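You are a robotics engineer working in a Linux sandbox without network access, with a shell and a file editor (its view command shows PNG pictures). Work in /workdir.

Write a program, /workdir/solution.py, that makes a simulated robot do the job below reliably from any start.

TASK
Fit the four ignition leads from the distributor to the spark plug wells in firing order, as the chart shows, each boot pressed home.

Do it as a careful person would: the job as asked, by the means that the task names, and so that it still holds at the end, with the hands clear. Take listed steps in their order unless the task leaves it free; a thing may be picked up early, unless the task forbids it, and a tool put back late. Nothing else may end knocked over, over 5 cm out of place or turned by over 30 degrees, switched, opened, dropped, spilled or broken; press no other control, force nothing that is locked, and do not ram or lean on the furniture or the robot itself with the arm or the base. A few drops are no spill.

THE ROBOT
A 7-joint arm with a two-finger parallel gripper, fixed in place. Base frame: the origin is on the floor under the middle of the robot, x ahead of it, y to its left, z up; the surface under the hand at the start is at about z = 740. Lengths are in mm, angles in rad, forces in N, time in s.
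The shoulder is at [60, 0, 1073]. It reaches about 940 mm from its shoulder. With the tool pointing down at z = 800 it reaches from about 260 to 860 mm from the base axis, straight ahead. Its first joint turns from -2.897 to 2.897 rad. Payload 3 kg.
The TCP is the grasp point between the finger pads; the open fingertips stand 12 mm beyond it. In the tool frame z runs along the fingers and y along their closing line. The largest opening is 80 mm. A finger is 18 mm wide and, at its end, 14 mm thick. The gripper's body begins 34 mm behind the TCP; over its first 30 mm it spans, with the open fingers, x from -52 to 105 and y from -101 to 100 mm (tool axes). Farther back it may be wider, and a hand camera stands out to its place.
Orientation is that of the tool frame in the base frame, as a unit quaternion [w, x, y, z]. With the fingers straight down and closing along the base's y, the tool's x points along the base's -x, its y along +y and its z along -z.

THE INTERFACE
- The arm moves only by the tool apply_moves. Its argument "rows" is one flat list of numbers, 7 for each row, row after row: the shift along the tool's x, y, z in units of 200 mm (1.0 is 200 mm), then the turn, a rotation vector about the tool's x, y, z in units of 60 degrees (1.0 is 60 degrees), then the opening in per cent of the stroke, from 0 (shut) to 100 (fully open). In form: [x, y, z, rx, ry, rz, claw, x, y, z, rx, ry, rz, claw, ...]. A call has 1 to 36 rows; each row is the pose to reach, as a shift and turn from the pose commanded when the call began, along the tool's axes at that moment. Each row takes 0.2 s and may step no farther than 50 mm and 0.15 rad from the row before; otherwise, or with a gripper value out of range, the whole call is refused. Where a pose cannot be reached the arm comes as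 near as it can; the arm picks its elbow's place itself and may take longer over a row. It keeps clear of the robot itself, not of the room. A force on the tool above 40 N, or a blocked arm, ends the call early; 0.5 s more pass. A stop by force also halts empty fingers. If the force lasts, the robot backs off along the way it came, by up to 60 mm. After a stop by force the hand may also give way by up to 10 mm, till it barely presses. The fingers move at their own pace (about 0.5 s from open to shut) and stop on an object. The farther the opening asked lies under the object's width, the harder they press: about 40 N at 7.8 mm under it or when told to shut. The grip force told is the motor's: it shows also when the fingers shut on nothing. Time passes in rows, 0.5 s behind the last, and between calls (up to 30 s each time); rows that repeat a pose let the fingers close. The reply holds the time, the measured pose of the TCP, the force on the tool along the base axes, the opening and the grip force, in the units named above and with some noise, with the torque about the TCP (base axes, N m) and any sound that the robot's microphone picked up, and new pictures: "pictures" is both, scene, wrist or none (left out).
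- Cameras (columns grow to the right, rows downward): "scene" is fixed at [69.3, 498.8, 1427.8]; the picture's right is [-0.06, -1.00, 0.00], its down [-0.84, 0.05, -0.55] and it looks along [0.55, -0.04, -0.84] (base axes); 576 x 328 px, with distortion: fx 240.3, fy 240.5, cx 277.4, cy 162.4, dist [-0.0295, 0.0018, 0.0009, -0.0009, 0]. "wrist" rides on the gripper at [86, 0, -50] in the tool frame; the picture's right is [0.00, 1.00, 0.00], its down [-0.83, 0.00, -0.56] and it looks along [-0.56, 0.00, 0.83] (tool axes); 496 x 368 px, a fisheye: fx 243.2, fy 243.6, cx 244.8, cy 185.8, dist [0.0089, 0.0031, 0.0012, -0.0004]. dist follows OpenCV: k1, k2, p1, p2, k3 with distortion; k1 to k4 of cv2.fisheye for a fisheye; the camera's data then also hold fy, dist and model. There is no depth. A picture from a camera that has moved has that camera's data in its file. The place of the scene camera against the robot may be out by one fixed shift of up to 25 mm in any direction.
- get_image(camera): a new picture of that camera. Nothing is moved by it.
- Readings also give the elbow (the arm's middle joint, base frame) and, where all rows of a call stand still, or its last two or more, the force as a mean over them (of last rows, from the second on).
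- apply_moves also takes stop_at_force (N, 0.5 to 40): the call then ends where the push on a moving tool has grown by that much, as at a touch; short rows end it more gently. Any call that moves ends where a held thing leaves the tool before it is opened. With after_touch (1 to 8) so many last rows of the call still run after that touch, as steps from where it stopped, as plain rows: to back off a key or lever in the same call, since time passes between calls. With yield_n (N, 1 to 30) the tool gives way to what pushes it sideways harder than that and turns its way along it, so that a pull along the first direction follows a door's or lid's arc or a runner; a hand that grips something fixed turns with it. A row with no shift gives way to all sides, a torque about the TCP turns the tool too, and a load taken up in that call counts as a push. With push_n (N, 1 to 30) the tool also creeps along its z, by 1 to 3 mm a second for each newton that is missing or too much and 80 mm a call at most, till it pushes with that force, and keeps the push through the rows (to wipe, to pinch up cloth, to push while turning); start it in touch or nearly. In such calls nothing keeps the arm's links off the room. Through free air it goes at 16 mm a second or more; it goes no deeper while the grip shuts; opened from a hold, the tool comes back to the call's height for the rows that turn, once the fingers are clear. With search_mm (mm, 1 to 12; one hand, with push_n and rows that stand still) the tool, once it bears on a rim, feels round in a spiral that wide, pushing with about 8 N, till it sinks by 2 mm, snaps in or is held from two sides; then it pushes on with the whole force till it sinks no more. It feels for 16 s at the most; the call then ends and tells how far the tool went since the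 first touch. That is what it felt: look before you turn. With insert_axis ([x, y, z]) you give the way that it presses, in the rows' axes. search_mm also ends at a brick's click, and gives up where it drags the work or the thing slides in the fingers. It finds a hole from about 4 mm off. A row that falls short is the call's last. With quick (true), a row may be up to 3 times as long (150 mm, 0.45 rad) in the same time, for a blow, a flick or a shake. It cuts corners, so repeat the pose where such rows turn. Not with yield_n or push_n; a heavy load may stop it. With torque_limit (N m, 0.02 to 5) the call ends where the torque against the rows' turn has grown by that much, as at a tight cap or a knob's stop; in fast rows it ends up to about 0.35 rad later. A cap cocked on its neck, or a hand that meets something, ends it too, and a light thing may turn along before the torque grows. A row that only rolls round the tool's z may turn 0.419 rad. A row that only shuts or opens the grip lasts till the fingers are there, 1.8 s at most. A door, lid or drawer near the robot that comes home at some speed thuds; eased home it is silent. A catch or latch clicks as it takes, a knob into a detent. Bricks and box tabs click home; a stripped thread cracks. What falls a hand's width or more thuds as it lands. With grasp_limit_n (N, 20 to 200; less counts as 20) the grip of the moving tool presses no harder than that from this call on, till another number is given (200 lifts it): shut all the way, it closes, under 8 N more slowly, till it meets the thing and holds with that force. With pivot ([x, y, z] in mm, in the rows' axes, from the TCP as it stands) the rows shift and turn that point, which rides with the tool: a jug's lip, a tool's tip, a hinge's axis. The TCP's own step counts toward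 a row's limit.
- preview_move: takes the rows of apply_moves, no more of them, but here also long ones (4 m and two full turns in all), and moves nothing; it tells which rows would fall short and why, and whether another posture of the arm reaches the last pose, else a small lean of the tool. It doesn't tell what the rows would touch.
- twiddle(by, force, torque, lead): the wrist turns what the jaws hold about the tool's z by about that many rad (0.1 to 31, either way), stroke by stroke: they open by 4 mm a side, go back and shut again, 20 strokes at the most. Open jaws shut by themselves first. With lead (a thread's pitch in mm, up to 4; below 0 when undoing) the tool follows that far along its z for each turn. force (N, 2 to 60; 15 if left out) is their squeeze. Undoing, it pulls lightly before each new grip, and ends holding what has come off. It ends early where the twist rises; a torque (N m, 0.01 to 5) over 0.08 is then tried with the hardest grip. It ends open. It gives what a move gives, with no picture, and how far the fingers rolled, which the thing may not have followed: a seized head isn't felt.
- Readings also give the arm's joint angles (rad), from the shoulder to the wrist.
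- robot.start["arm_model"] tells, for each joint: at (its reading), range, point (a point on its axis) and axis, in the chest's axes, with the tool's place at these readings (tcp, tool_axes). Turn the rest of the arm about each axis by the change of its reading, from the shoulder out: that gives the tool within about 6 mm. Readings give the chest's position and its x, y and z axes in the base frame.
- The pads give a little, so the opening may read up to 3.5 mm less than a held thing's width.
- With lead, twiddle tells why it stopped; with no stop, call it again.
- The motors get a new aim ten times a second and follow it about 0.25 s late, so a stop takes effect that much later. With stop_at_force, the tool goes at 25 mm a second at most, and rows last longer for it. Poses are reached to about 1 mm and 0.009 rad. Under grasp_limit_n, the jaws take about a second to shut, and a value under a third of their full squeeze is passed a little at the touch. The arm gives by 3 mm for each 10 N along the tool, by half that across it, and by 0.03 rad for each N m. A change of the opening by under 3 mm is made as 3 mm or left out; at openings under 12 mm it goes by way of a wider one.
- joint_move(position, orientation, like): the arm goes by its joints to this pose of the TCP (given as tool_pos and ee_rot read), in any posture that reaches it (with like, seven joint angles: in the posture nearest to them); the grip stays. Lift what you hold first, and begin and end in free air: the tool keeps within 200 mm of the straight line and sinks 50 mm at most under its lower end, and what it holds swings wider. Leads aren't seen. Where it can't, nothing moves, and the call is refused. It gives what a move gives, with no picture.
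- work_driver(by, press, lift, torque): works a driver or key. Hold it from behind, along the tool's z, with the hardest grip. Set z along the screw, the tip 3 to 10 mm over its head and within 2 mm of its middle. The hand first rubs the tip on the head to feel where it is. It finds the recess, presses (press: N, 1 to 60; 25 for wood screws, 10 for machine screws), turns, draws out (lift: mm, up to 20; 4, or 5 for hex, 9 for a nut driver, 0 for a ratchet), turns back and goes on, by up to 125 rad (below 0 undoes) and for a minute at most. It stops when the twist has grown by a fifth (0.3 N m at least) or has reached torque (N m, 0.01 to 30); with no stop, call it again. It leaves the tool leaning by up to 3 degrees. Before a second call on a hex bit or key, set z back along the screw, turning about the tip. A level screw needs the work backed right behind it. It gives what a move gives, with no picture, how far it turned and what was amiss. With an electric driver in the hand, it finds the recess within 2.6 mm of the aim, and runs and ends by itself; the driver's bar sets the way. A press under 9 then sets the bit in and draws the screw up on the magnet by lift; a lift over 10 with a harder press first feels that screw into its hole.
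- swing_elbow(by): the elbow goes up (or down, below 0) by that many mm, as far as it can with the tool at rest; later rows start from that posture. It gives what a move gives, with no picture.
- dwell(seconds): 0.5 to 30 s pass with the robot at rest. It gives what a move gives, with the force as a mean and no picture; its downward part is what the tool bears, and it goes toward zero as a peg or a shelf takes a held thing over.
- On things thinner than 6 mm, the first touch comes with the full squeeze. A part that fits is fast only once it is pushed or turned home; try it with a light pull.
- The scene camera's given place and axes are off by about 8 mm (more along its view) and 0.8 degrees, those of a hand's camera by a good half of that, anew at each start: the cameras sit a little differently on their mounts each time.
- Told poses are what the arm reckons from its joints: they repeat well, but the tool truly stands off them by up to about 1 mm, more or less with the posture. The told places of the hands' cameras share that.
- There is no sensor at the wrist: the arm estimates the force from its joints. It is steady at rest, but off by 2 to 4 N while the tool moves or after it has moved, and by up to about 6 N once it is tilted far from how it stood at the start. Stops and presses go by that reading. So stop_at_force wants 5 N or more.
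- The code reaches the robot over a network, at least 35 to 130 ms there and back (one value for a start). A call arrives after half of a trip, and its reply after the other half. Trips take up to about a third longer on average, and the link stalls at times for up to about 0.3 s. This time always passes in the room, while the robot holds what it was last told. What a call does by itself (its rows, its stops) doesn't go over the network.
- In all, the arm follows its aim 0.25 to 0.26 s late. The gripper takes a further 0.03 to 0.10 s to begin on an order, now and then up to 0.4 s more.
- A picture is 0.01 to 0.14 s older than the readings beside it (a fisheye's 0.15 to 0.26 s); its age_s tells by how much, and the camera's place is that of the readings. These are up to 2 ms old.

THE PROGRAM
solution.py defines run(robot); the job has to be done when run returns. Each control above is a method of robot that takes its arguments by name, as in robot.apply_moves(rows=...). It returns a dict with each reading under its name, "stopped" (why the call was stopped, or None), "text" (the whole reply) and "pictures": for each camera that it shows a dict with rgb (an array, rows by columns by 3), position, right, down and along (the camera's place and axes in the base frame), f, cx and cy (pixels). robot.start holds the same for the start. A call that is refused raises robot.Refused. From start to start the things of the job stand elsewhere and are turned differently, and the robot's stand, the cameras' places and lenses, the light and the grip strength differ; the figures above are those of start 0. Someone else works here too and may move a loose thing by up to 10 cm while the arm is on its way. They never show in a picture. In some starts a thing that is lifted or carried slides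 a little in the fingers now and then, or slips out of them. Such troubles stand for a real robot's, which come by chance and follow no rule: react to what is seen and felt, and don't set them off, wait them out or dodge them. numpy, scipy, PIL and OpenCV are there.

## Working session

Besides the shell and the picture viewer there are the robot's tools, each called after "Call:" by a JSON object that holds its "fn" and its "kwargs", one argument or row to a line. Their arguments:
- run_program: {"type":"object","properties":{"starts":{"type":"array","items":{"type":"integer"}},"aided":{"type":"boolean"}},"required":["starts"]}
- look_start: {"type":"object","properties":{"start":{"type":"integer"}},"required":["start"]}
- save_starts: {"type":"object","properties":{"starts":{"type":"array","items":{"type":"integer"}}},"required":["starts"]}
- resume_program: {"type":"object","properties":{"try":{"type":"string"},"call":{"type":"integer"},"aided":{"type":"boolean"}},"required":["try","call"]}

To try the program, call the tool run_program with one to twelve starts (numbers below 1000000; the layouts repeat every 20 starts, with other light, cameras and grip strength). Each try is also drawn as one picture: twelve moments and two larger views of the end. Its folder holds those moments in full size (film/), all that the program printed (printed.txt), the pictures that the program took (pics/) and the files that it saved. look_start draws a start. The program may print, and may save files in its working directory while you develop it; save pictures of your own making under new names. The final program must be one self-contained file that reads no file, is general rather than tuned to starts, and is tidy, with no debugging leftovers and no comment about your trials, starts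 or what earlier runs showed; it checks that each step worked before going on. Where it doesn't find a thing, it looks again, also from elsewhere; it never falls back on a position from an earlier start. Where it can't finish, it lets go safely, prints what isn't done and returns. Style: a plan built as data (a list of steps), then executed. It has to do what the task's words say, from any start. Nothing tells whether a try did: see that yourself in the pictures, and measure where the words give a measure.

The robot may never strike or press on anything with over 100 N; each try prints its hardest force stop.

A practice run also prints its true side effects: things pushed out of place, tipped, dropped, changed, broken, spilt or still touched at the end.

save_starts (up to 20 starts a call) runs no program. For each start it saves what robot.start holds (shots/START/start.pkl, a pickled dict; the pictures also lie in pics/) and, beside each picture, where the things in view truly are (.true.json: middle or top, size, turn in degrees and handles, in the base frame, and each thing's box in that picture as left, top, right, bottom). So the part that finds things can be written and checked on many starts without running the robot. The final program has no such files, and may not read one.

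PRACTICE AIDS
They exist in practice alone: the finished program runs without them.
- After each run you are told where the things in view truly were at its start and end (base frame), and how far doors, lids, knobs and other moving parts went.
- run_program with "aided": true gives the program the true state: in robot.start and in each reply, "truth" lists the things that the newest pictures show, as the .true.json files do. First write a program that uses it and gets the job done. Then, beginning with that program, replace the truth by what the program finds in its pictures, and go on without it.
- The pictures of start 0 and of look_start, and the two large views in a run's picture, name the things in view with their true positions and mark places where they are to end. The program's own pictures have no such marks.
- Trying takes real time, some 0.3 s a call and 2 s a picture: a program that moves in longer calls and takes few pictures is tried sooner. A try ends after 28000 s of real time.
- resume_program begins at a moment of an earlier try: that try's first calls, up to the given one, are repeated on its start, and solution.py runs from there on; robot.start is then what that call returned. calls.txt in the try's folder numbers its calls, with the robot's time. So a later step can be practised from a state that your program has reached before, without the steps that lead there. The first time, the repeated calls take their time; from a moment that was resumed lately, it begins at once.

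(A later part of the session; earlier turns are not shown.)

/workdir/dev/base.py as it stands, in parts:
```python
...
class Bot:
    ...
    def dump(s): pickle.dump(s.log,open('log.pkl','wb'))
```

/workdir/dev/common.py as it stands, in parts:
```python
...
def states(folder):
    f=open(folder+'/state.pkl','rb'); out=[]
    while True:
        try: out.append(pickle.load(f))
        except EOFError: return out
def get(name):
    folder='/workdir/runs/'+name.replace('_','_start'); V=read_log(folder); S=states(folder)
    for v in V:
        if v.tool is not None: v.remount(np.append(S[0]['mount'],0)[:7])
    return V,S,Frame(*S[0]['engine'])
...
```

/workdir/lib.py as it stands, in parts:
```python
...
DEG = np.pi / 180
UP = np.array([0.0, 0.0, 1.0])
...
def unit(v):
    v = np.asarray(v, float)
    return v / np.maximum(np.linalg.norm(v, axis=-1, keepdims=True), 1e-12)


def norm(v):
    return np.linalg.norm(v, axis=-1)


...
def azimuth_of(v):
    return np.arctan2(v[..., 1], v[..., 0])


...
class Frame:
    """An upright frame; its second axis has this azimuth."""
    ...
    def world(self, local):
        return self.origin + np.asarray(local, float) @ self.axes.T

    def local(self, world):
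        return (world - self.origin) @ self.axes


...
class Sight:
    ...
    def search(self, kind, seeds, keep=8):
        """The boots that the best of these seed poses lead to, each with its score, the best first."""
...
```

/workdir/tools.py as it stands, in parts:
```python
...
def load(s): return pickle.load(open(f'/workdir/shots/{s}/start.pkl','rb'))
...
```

View /workdir/tmp/v.png

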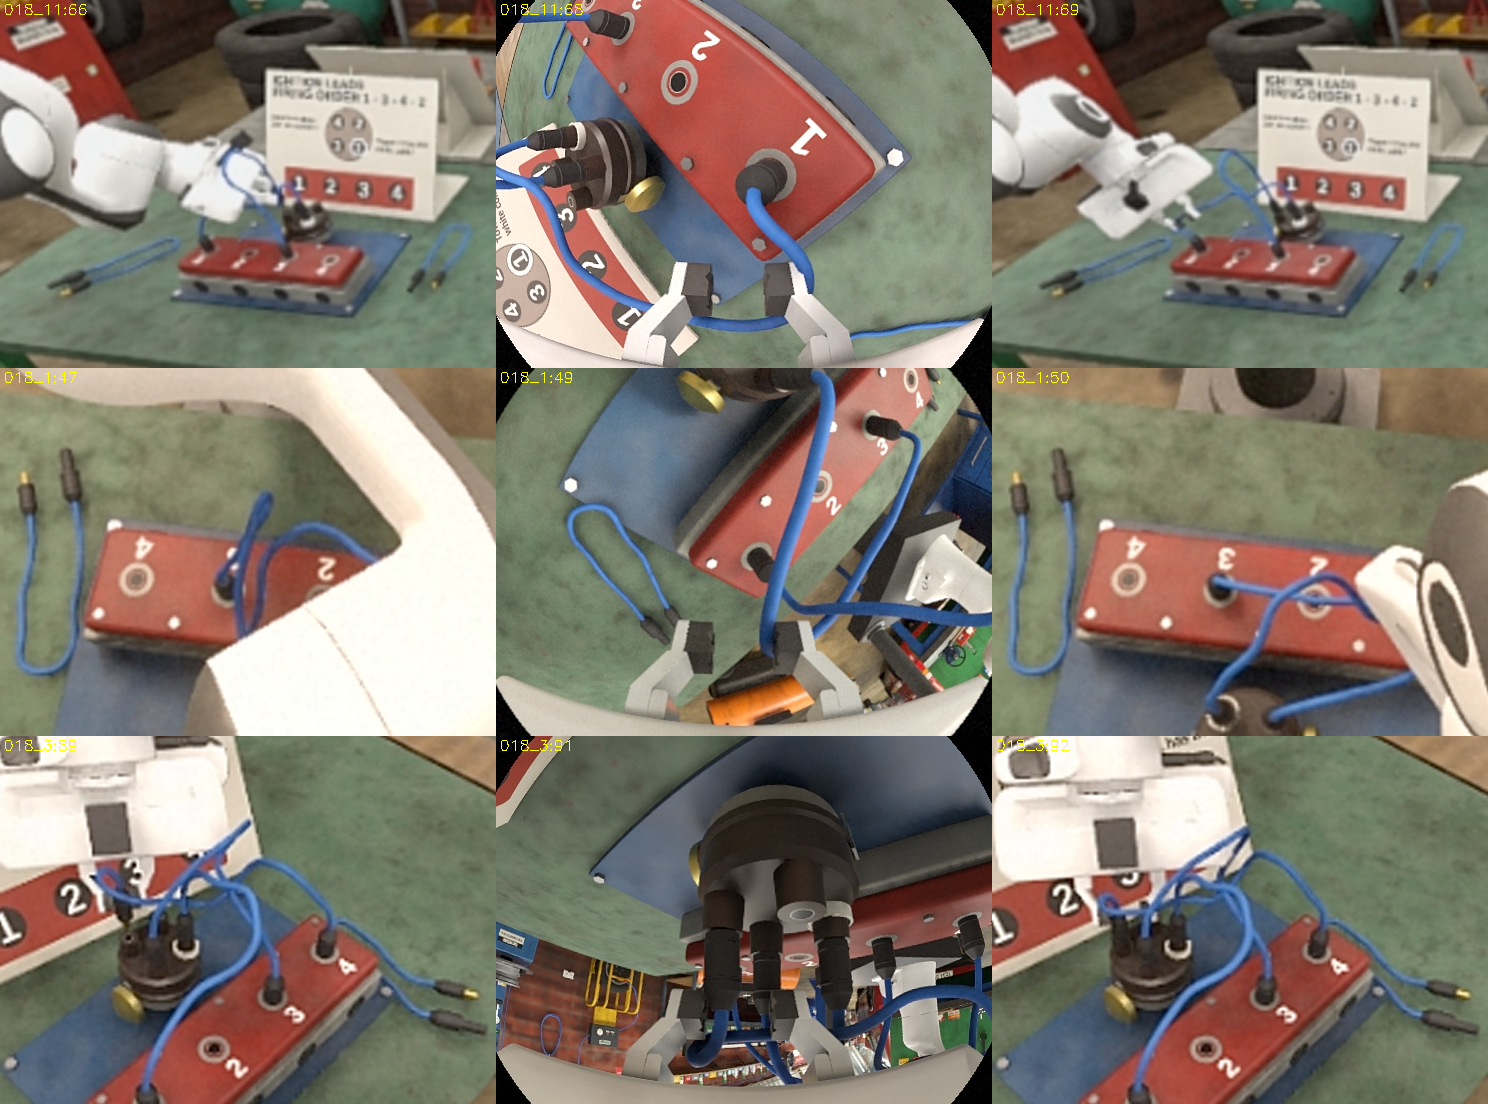

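```bash
cd /workdir && cat dev/common.py; cat > dev/hangdata.py <<'E'
import sys,re,pickle; sys.path.insert(0,'/workdir')
from lib import *
out=[]
for s in (12,4,11,3,1,9,5,7):
    d=f'/workdir/runs/018_start{s}/'
    f=open(d+'state.pkl','rb'); S=[]
    while True:
        try: S.append(pickle.load(f))
        except EOFError: break
    S=[x for x in S if x['tag']=='loose']; k=-1; mv=[]; first=S[0]
    for l in open(d+'notes.txt'):
        if l.startswith('  loose'): k+=1; mv=[]
        if 'move cost' in l: mv.append(l)
        if l.startswith('SWING'):
            w=l.split(); v=np.array([float(x) for x in w[-1].split(':')[1].split(',')])
            if w[1]=='begun': b=v
            if w[1]=='later':
                E=Frame(*S[k]['engine']); g=E.world(eval(re.search(r'\] (\[-?\d+, -?\d+, -?\d+\])',mv[0]).group(1))); a=int(mv[0].split()[4])
                near=lambda st:min((x for x in st['leads'] if 'plug boot' in x[0]),key=lambda x:norm(x[0]['plug boot'][0]-g))
                L=near(S[k]); fresh=norm(near(first)[0]['plug boot'][0]-L[0]['plug boot'][0])<5
                sh,ax=L[0]['plug boot']; ax=unit(ax*[1,1,0]); A=np.array([ax,np.cross(UP,ax),UP])
                line=(L[1]-sh)@A.T
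                if norm(line[0])>norm(line[-1]): line=line[::-1]
                p=L[0].get('distributor boot')
                if p is None: continue
                pin=((p[0]-sh)@A.T,p[1]@A.T)
                out.append(dict(s=s,a=a,fresh=fresh,line=line,pin=pin,begun=b,up=v))
                print(s,a,fresh,'top',line[line[:,0].argmin()].round(),'pin',pin[0].round(),round(azimuth_of(pin[1])/DEG),'len',norm(np.diff(line,axis=0)).sum().round(),'begun',b,'up',v)
pickle.dump(out,open('/workdir/dev/hang.pkl','wb'))
E
python dev/hangdata.py
```

```text
import sys; sys.path.insert(0,'/workdir')
from lib import *
import lib,tools,pickle,glob,time
def states(folder):
    f=open(folder+'/state.pkl','rb'); out=[]
    while True:
        try: out.append(pickle.load(f))
        except EOFError: return out
def get(name):
    folder='/workdir/runs/'+name.replace('_','_start'); V=read_log(folder); S=states(folder)
    for v in V:
        if v.tool is not None: v.remount(np.append(S[0]['mount'],0)[:7])
    return V,S,Frame(*S[0]['engine'])
def quiet(): lib.note=lambda *a:None
def truth_of(views,boot):
    T=[t for v in views if v.truth for t in v.truth if ('spark' if boot.kind is PLUG else 'distributor') in t['name']]
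    c=boot.at(-3 if boot.kind is PLUG else -9.5); t=min(T,key=lambda t:norm(c-t['centre']))
    return c-t['centre'],t
def draw(view,boots,scale=4,size=60,gamma=0.6,lines=()):
    c=view.project(boots[0].at(-5)); im=np.asarray(view.picture['rgb'])
    M=np.array([[scale,0,scale*(size-c[0])],[0,scale,scale*(size-c[1])]]); o=cv2.warpAffine(im,M,(2*size*scale,)*2,flags=cv2.INTER_CUBIC)
    o=(255*(o/255.)**gamma).astype(np.uint8)
    for b,col in zip(boots,((255,255,0),(0,255,255),(255,0,255),(0,255,0))*4):
        P,_,u=outline(b,view)
        for p in view.project(P[u>0])@M[:,:2].T+M[:,2]: cv2.circle(o,tuple(np.round(p).astype(int)),1,col,-1)
    for l in lines:
        for p in view.project(l)@M[:,:2].T+M[:,2]: cv2.circle(o,tuple(np.round(p).astype(int)),1,(255,255,255),-1)
    return o
12 -70 True top [-189.   15.   -4.] pin [ 0. 45. -2.] -3 len 344.0 begun [220.  45. -25.] up [11. 52. 51.]
12 40 False top [-194.   15.   -6.] pin [-26. 108.  -2.] 29 len 344.0 begun [155.  35.  45.] up [15. 53. 54.]
12 -70 True top [-190.   17.   -6.] pin [ 0. 46. -2.] 0 len 344.0 begun [220.  40. -24.] up [14. 53. 51.]
4 45 True top [-183.  -17.   -6.] pin [-0. 46. -2.] -1 len 344.0 begun [150.  15.  20.] up [ 16. -11.  15.]
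4 40 False top [-179.  -14.   -3.] pin [ 6. 60. -2.] 4 len 344.0 begun [129.  -5.  20.] up [16. -8. 27.]
11 40 True top [-194.   20.   -7.] pin [-2. 46. -2.] 2 len 344.0 begun [155.  40.  45.] up [23. 53. 52.]
11 40 False top [-193.   19.   -6.] pin [-6. 50. -2.] 1 len 344.0 begun [158.  52.  48.] up [15. 61. 61.]
3 45 True top [-189.   18.   -4.] pin [-0. 46. -2.] 0 len 344.0 begun [163.  45.  35.] up [19. 50. 53.]
3 -70 True top [-189.   21.   -3.] pin [ 0. 46. -2.] 0 len 344.0 begun [218.  48. -24.] up [11. 51. 50.]
3 -70 False top [-172.  -50.   -5.] pin [-20.  66.  -2.] 10 len 344.0 begun [195.   3. -27.] up [ 13. -29.  30.]
1 45 True top [-191.   16.   -3.] pin [-2. 48. -6.] 4 len 344.0 begun [155.  53.  33.] up [10. 52. 50.]
1 -70 True top [-191.   25.  -15.] pin [ -1.  39. -11.] -1 len 344.0 begun [222.  61. -24.] up [ 3. 55. 52.]
9 45 True top [-189.   19.   -4.] pin [-0. 46. -2.] 1 len 344.0 begun [168.  44.  41.] up [36. 48. 59.]
9 40 True top [-190.   18.   -5.] pin [-1. 46. -2.] 1 len 344.0 begun [147.  45.  41.] up [23. 50. 52.]
9 -80 True top [-174.  -36.    0.] pin [-0. 46. -2.] 1 len 344.0 begun [199.  10. -59.] up [ 11. -17.  17.]
9 40 False top [-173.  -33.   -1.] pin [-21.  79.  -6.] 16 len 344.0 begun [126.  -1.  20.] up [ 12. -22.  20.]
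5 45 True top [-190.   19.   -4.] pin [-0. 46. -2.] -1 len 344.0 begun [155.  51.  36.] up [ 9. 54. 53.]
5 -70 True top [-192.   23.   -6.] pin [-1. 46. -2.] 0 len 344.0 begun [225.  50. -18.] up [26. 50. 54.]
7 45 False top [-153.   62.   51.] pin [ 1. 68.  3.] 14 len 344.0 begun [113.  59.  52.] up [-7. 61. 98.]
7 40 True top [-189.   17.   -2.] pin [-1. 47. -2.] 2 len 344.0 begun [146.  41.  42.] up [12. 52. 52.]
7 -70 True top [-190.   26.   -5.] pin [-1. 46. -2.] 0 len 344.0 begun [217.  40. -23.] up [11. 53. 53.]
7 40 False top [-183.   63.   -5.] pin [-1. 77. -2.] 15 len 344.0 begun [143.  62.  66.] up [ 8. 72. 95.]
```

```bash
cd /workdir && cat dev/lay.py; cat > dev/tops.py <<'E'
from common import *
seen={}
for d in sorted(glob.glob('/workdir/runs/01[3-8]_start*'))[::-1]:
    s=int(d.split('start')[-1])%20
    try: S=[x for x in states(d) if x['tag']=='loose']
    except Exception: continue
    if s in seen or not S: continue
    E=Frame(*S[0]['engine']); o=[]
    for B,line in S[0]['leads']:
        if 'plug boot' not in B: continue
        sh,ax=B['plug boot']; ax=unit(ax*[1,1,0]); A=np.array([ax,np.cross(UP,ax),UP]); l=(line-sh)@A.T
        o.append(f"u{E.local(sh)[0]:.0f}:{l[l[:,0].argmin()].round().astype(int).tolist()}")
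    seen[s]=o
for s in sorted(seen): print(s,*seen[s])
E
cd dev && python tops.py; ls ../shots | head -30; ls ../shots/0
```

```text
from common import *
quiet()
out={}
for s in range(20):
    st=tools.load(s); st=st[0] if isinstance(st,tuple) else st
    e,sc=spot_engine(View(st['pictures']['scene']))
    K=Kinematics(st); sh=K.shoulder
    l=e.local(sh)
    out[s]=(e.origin,e.azimuth)
    print(s,'az',round(e.azimuth/DEG),'shoulder in engine frame',l.round(),'dist to towers',norm((e.world(TOWERS)-sh)[:,:2]).round(),'wells',norm((e.world(WELLS)-sh)[:,:2]).round(),round(sc,2))
pickle.dump(out,open('layouts.pkl','wb'))
0 u-314:[-190, 18, -6] u159:[-141, 12, 76] u312:[-189, 17, -4] u-372:[-188, 19, -1]
1 u237:[-188, 44, -6] u-368:[-190, 16, -11] u394:[-191, 16, -3] u-303:[-188, 30, 1]
2 u142:[-137, 116, 19] u333:[-190, 16, -5] u-305:[-138, -47, -3] u-438:[-191, 28, -7]
3 u-249:[-168, -42, -1] u-421:[-191, 27, -6] u198:[-171, 91, -3] u334:[-189, 18, -4]
4 u241:[-189, 18, -3] u-295:[-183, -17, -6] u-401:[-189, 20, -3] u394:[-191, 17, -5]
5 u-299:[-190, 19, -4] u250:[-185, 52, -5] u-391:[-188, 21, -3] u309:[-191, 25, -6]
7 u-212:[-134, 13, 73] u213:[-178, 70, -4] u352:[-191, 17, -6] u-401:[-191, 27, -5]
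8 u-259:[-189, 19, -3] u-371:[-188, 26, -2] u381:[-188, 20, -6] u237:[-193, 24, -6]
9 u-394:[-188, 20, -2] u402:[-189, 19, -4] u-219:[-171, -32, 5] u235:[-176, 73, -3]
11 u-434:[-190, 30, -5] u-256:[-190, 26, -5] u318:[-194, 20, -7] u260:[-188, 28, -5]
12 u-268:[-188, 26, 0] u266:[-190, 16, -3] u-378:[-192, 26, -6] u389:[-178, 43, 1]
15 u-282:[-190, 25, -7] u246:[-190, 25, -3] u321:[-195, 18, -13] u-346:[-192, 25, -7]
0
1
10
11
12
13
14
15
16
17
18
19
2
3
4
5
6
7
8
9
pics
start.pkl
```

```bash
cd /workdir && cat > dev/rod.py <<'E'
"""quasi-static fit of a jointed cable to the measured hangs"""
import pickle,numpy as np,mujoco,sys,time
from scipy.spatial.transform import Rotation as R
from scipy import ndimage
N=20
def unit(v): return v/np.linalg.norm(v,axis=-1,keepdims=True)
def nodes(line,pin):
    """line in the plug frame (x = axis); resampled between the tails"""
    l=np.vstack([[-34,0,0],line[2:-2],pin[0]-34*pin[1]])
    l[1:-1]=ndimage.gaussian_filter1d(l,0.7,axis=0,mode='nearest')[1:-1]
    s=np.append(0,np.cumsum(np.linalg.norm(np.diff(l,axis=0),axis=1)))
    return np.column_stack([np.interp(np.linspace(0,s[-1],N+1),s,c) for c in l.T])
f=lambda v:' '.join(f'{x/1000:.6f}' for x in np.ravel(v))
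def lead_xml(name,P,pin,EI,mpin,mc,fr=0,damp=0.03,pos=(0,0,0),quat=(1,0,0,0),free=False):
    k=EI/(0.344/N); o=f'<body name="{name}P" pos="{f(pos)}" quat="{" ".join(map(str,quat))}">'+('<freejoint/>' if free else '')
    o+=f'<geom class="boot" type="cylinder" fromto="{f([0,0,0,-27,0,0])}" size="0.0095" mass="{mpin*1.2}"/><geom class="boot" type="capsule" fromto="{f([22,0,0,-28,0,0])}" size="0.0059" mass="0.003" name="{name}Pt"/>'
    J=f'<joint type="ball" stiffness="{k}" damping="{k*damp}" frictionloss="{fr}" armature="2e-6"/>'
    prev=np.zeros(3)
    for i in range(N):
        o+=f'<body name="{name}c{i}" pos="{f(P[i]-prev)}">{J}<geom class="cable" type="capsule" fromto="0 0 0 {f(P[i+1]-P[i])}" size="0.0035" mass="{mc/N}"/>'; prev=P[i]
    a=pin[1]
    o+=f'<body name="{name}D" pos="{f(P[N]-prev)}">{J}<geom class="boot" type="cylinder" fromto="{f([7*a,34*a])}" size="0.008" mass="{mpin*0.8}"/><geom class="boot" name="{name}Dt" type="capsule" fromto="{f([4*a,45.8*a])}" size="0.00325" mass="{mpin*0.2}"/><site name="{name}Ds" pos="{f(34*a)}" zaxis="{f(a)}"/></body>'
    return o+'</body>'*(N+1)
HEAD='<mujoco><option timestep="0.002" integrator="implicitfast"/><default><default class="boot"><geom friction="0.8"/></default><default class="cable"><geom friction="0.5"/></default></default><worldbody>'
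def hang(D,EI,mpin,mc):
    line=D['line'].copy(); pin=D['pin']
    if line[:,2].max()<20: line[:,2]=0; pin=(pin[0]*[1,1,0],unit(pin[1]*[1,1,0]))
    m=mujoco.MjModel.from_xml_string(HEAD+lead_xml('a',nodes(line,pin),pin,EI,mpin,mc)+'</worldbody></mujoco>'); d=mujoco.MjData(m); out=[]; t0=90
    m.opt.viscosity=0.02
    for t1 in (abs(D['a']),0):
        for t in np.append(np.linspace(t0,t1,500),[t1]*500):
            m.opt.gravity[:]=9.81*np.array([np.cos(t*np.pi/180),0,-np.sin(t*np.pi/180)]); mujoco.mj_step(m,d)
        t0=t1; c=1000*d.site_xpos[0]-9.5*d.site_xmat[0].reshape(3,3)[:,2]; out.append([-c[2],c[1],c[0]])
    return np.array(out)
if __name__=='__main__':
    H=pickle.load(open('/workdir/dev/hang.pkl','rb')); H=[H[i] for i in (0,3,5,7,9,14,21)]
    for D in H: print(D['a'],D['begun'],D['up'])
    for mpin,mc,EI in [(0.012,0.016,e) for e in (0.0005,0.001,0.0015,0.0025)]+[(0.025,0.016,e) for e in (0.001,0.002)]+[(0.006,0.016,e) for e in (0.0005,0.001)]:
        print(mpin,mc,EI,*[hang(D,EI,mpin,mc).round().astype(int).ravel().tolist() for D in H])
E
time python dev/rod.py
```

```text
-70 [220.  45. -25.] [11. 52. 51.]
45 [150.  15.  20.] [ 16. -11.  15.]
40 [155.  40.  45.] [23. 53. 52.]
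45 [163.  45.  35.] [19. 50. 53.]
-70 [195.   3. -27.] [ 13. -29.  30.]
-80 [199.  10. -59.] [ 11. -17.  17.]
40 [143.  62.  66.] [ 8. 72. 95.]
0.012 0.016 0.0005 [309, 20, 34, 18, 52, 215] [247, 0, 145, 40, -89, 256] [231, 8, 163, 31, 46, 218] [239, 13, 144, 19, 49, 211] [308, 2, 24, 8, -87, 258] [298, 16, -11, 31, -79, 241] [220, 43, 151, 9, 64, 221]
0.012 0.016 0.001 [241, 37, 23, -1, 69, 115] [186, 19, 76, 60, -8, 99] [177, 37, 92, -1, 69, 116] [184, 37, 80, -2, 67, 112] [239, 26, 5, 51, -40, 111] [231, 14, -28, 28, -40, 73] [164, 64, 103, 3, 75, 147]
0.012 0.016 0.0015 [206, 31, -17, 2, 57, 53] [164, 8, 24, 16, 1, 15] [154, 38, 39, 1, 58, 51] [161, 36, 30, 2, 57, 51] [204, 1, -26, 8, -30, 35] [205, -3, -60, 15, -25, 24] [139, 60, 63, 0, 78, 97]
0.012 0.016 0.0025 [150, 39, -22, -3, 38, 14] [95, 17, 6, 15, 7, 8] [91, 33, 10, -2, 37, 12] [97, 35, 8, -2, 37, 13] [150, 19, -33, 18, -6, 15] [141, 26, -37, 18, -9, 13] [96, 67, 29, -2, 74, 45]
0.025 0.016 0.001 [299, 14, 30, 1, 55, 185] [227, -1, 134, 59, -36, 212] [217, 3, 144, 8, 59, 185] [226, 8, 129, 2, 59, 179] [294, 0, 26, 33, -93, 247] [283, 17, -5, 46, -37, 186] [221, 44, 124, 17, 82, 198]
0.025 0.016 0.002 [218, 40, -3, 6, 65, 76] [187, 18, 21, 26, 10, 23] [175, 51, 44, 3, 68, 74] [180, 49, 34, 4, 66, 72] [215, 16, -21, 8, -43, 45] [217, -4, -62, 6, -37, 31] [149, 75, 73, 2, 82, 116]
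0.006 0.016 0.0005 [281, 44, 30, 4, 53, 176] [224, 24, 119, 78, -23, 196] [203, 35, 140, 14, 54, 177] [212, 37, 123, 8, 54, 171] [283, 26, 8, 65, -101, 226] [269, 28, -19, 59, -35, 172] [186, 56, 141, 2, 59, 191]
0.006 0.016 0.001 [205, 34, 5, -2, 50, 67] [155, 15, 43, 23, -7, 21] [145, 35, 59, -1, 51, 66] [153, 34, 51, 0, 50, 64] [204, 17, -11, 8, -32, 45] [203, 13, -40, 11, -29, 33] [136, 54, 78, -1, 65, 108]
real	0m22.422s
user	0m22.491s
sys	0m0.040s
```

```bash
cd /workdir && cat tools.py | head -40; grep -n "class Frame" -A22 src/c_engine.py; cd dev; python - <<'E'
from common import *
for d in sorted(glob.glob('/workdir/runs/01[78]_start*')):
    S=states(d)[0]; E=Frame(*S['engine']); print(d[-8:],E.local(S['chart'][0]).round(),round((S['chart'][1]-E.azimuth)/DEG,1))
E
cat ../shots/3/pics/*scene*.true.json | head -c 900; for g in egl osmesa; do MUJOCO_GL=$g python -c "
import mujoco
m=mujoco.MjModel.from_xml_string('<mujoco><worldbody><geom size=\"1\"/></worldbody></mujoco>')
r=mujoco.Renderer(m,100,100); print('ok')" 2>&1 | tail -1; done
```

```text
import pickle,cv2,numpy as np,json
def load(s): return pickle.load(open(f'/workdir/shots/{s}/start.pkl','rb'))
def save(name,rgb,scale=1):
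    im=cv2.resize(rgb,None,fx=scale,fy=scale,interpolation=cv2.INTER_CUBIC) if scale!=1 else rgb
    cv2.imwrite('/workdir/tmp/'+name,im[...,::-1] if im.ndim==3 else im)
def tile(ims,n):
    h=max(i.shape[0] for i in ims);w=max(i.shape[1] for i in ims)
    rows=(len(ims)+n-1)//n
    o=np.zeros((rows*h,n*w,3),np.uint8)
    for k,i in enumerate(ims):
        if i.ndim==2:i=np.dstack([i]*3)
        o[k//n*h:k//n*h+i.shape[0],k%n*w:k%n*w+i.shape[1]]=i
    return o
def project(c,P):
    P=np.asarray(P,float)-c['position']; x=P@c['right'];y=P@c['down'];z=P@c['along']
    k=c['dist']
    if c['model']=='fisheye':
        r=np.hypot(x,y)+1e-9; th=np.arctan2(r,z); t2=th*th; s=th*(1+t2*(k[0]+t2*(k[1]+t2*(k[2]+t2*k[3]))))/r
        return np.stack([c['f']*x*s+c['cx'],c['fy']*y*s+c['cy']],-1)
    z=np.maximum(z,1e-3);x=x/z;y=y/z;r2=np.minimum(x*x+y*y,4);s=1+r2*(k[0]+r2*(k[1]+r2*k[4]))
    return np.stack([c['f']*(x*s+2*k[2]*x*y+k[3]*(r2+2*x*x))+c['cx'],c['fy']*(y*s+k[2]*(r2+2*y*y)+2*k[3]*x*y)+c['cy']],-1)
def ray(c,uv):
    uv=np.asarray(uv,float);K=np.array([[c['f'],0,c['cx']],[0,c['fy'],c['cy']],[0,0,1]])
    if c['model']=='fisheye':
        x=(uv[...,0]-c['cx'])/c['f'];y=(uv[...,1]-c['cy'])/c['fy'];td=np.hypot(x,y)+1e-9;th=td.copy();k=c['dist']
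        for _ in range(8):
            t2=th*th;th=td/(1+t2*(k[0]+t2*(k[1]+t2*(k[2]+t2*k[3]))))
        v=np.stack([x/td*np.sin(th),y/td*np.sin(th),np.cos(th)],-1)
    else:
        n=cv2.undistortPoints(uv.reshape(-1,1,2),K,np.array(c['dist'])).reshape(uv.shape);v=np.concatenate([n,np.ones_like(n[...,:1])],-1);v/=np.linalg.norm(v,axis=-1,keepdims=True)
    return v@np.array([c['right'],c['down'],c['along']])
def onplane(c,uv,z):
    r=ray(c,uv);return c['position']+r*((z-c['position'][2])/r[...,2:3])
5:class Frame:
6-    """An upright frame; its second axis has this azimuth."""
7-    origin: np.ndarray
8-    azimuth: float
9-
10-    @property
11-    def axes(self):
12-        return np.column_stack([level(self.azimuth - np.pi / 2), level(self.azimuth), UP])
13-
14-    def world(self, local):
15-        return self.origin + np.asarray(local, float) @ self.axes.T
16-
17-    def local(self, world):
18-        return (world - self.origin) @ self.axes
19-
20-
21-def placed(frames, local):
22-    """Points of a pattern placed in each of many frames, given as rows of x, y, z and azimuth."""
23-    u, v = level(frames[:, 3] - np.pi / 2)[:, None], level(frames[:, 3])[:, None]
24-    return frames[:, None, :3] + local[:, :1] * u + local[:, 1:2] * v + local[:, 2:] * UP
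25-
26-
27-def engine_match(view, frames):
7_start1 [-74. 269. -70.] 4.0
_start11 [ -6. 242. -70.] -4.0
_start12 [ 44. 280. -70.] -1.5
_start15 [-36. 246. -70.] -9.5
7_start3 [ 29. 227. -70.] -13.5
7_start4 [-96. 200. -70.] 7.5
7_start7 [-71. 202. -70.] 5.5
7_start9 [-36. 227. -70.] 4.5
8_start1 [-73. 272. -70.] 5.5
_start11 [ -8. 241. -70.] -4.5
_start12 [ 45. 280. -70.] -1.0
8_start3 [ 31. 227. -70.] -13.0
8_start4 [-97. 196. -70.] 6.0
8_start5 [ 53. 247. -70.] 7.5
8_start7 [-71. 202. -70.] 6.0
8_start9 [-36. 227. -70.] 4.5
{"time_s": 0.0, "things": [{"name": "ignition lead", "centre": [175.0, 762.0, 744.0], "corners": [[107.0, 709.0, 748.0], [243.0, 769.0, 743.0], [228.0, 807.0, 743.0], [89.0, 751.0, 749.0]], "top_z": 749.0, "box": [144, 207, 179, 281]}, {"name": "spark plug boot", "centre": [61.0, 740.0, 749.0], "size": [19.0, 19.0, 62.0], "yaw": -67.0, "tilt": 90, "foot_top_z": [740.0, 759.0], "box": [150, 280, 164, 315]}, {"name": "distributor boot", "centre": [85.0, 700.0, 748.0], "size": [16.0, 16.0, 49.0], "yaw": -67.0, "tilt": 90, "foot_top_z": [740.0, 756.0], "box": [174, 271, 185, 296]}, {"name": "ignition lead", "centre": [231.0, 611.0, 744.0], "corners": [[165.0, 579.0, 749.0], [177.0, 535.0, 748.0], [287.0, 652.0, 743.0], [264.0, 676.0, 743.0]], "top_z": 749.0, "box": [204, 191, 262, 241]}, {"name": "spark plug boot", "centre": [136.0, 572.0, 749.0], "size": [19.0, 19.0, 62.0], "yaw": -76.0, "tAttributeError: 'NoneType' object has no attribute 'eglQueryString'
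AttributeError: 'NoneType' object has no attribute 'glGetError'
```

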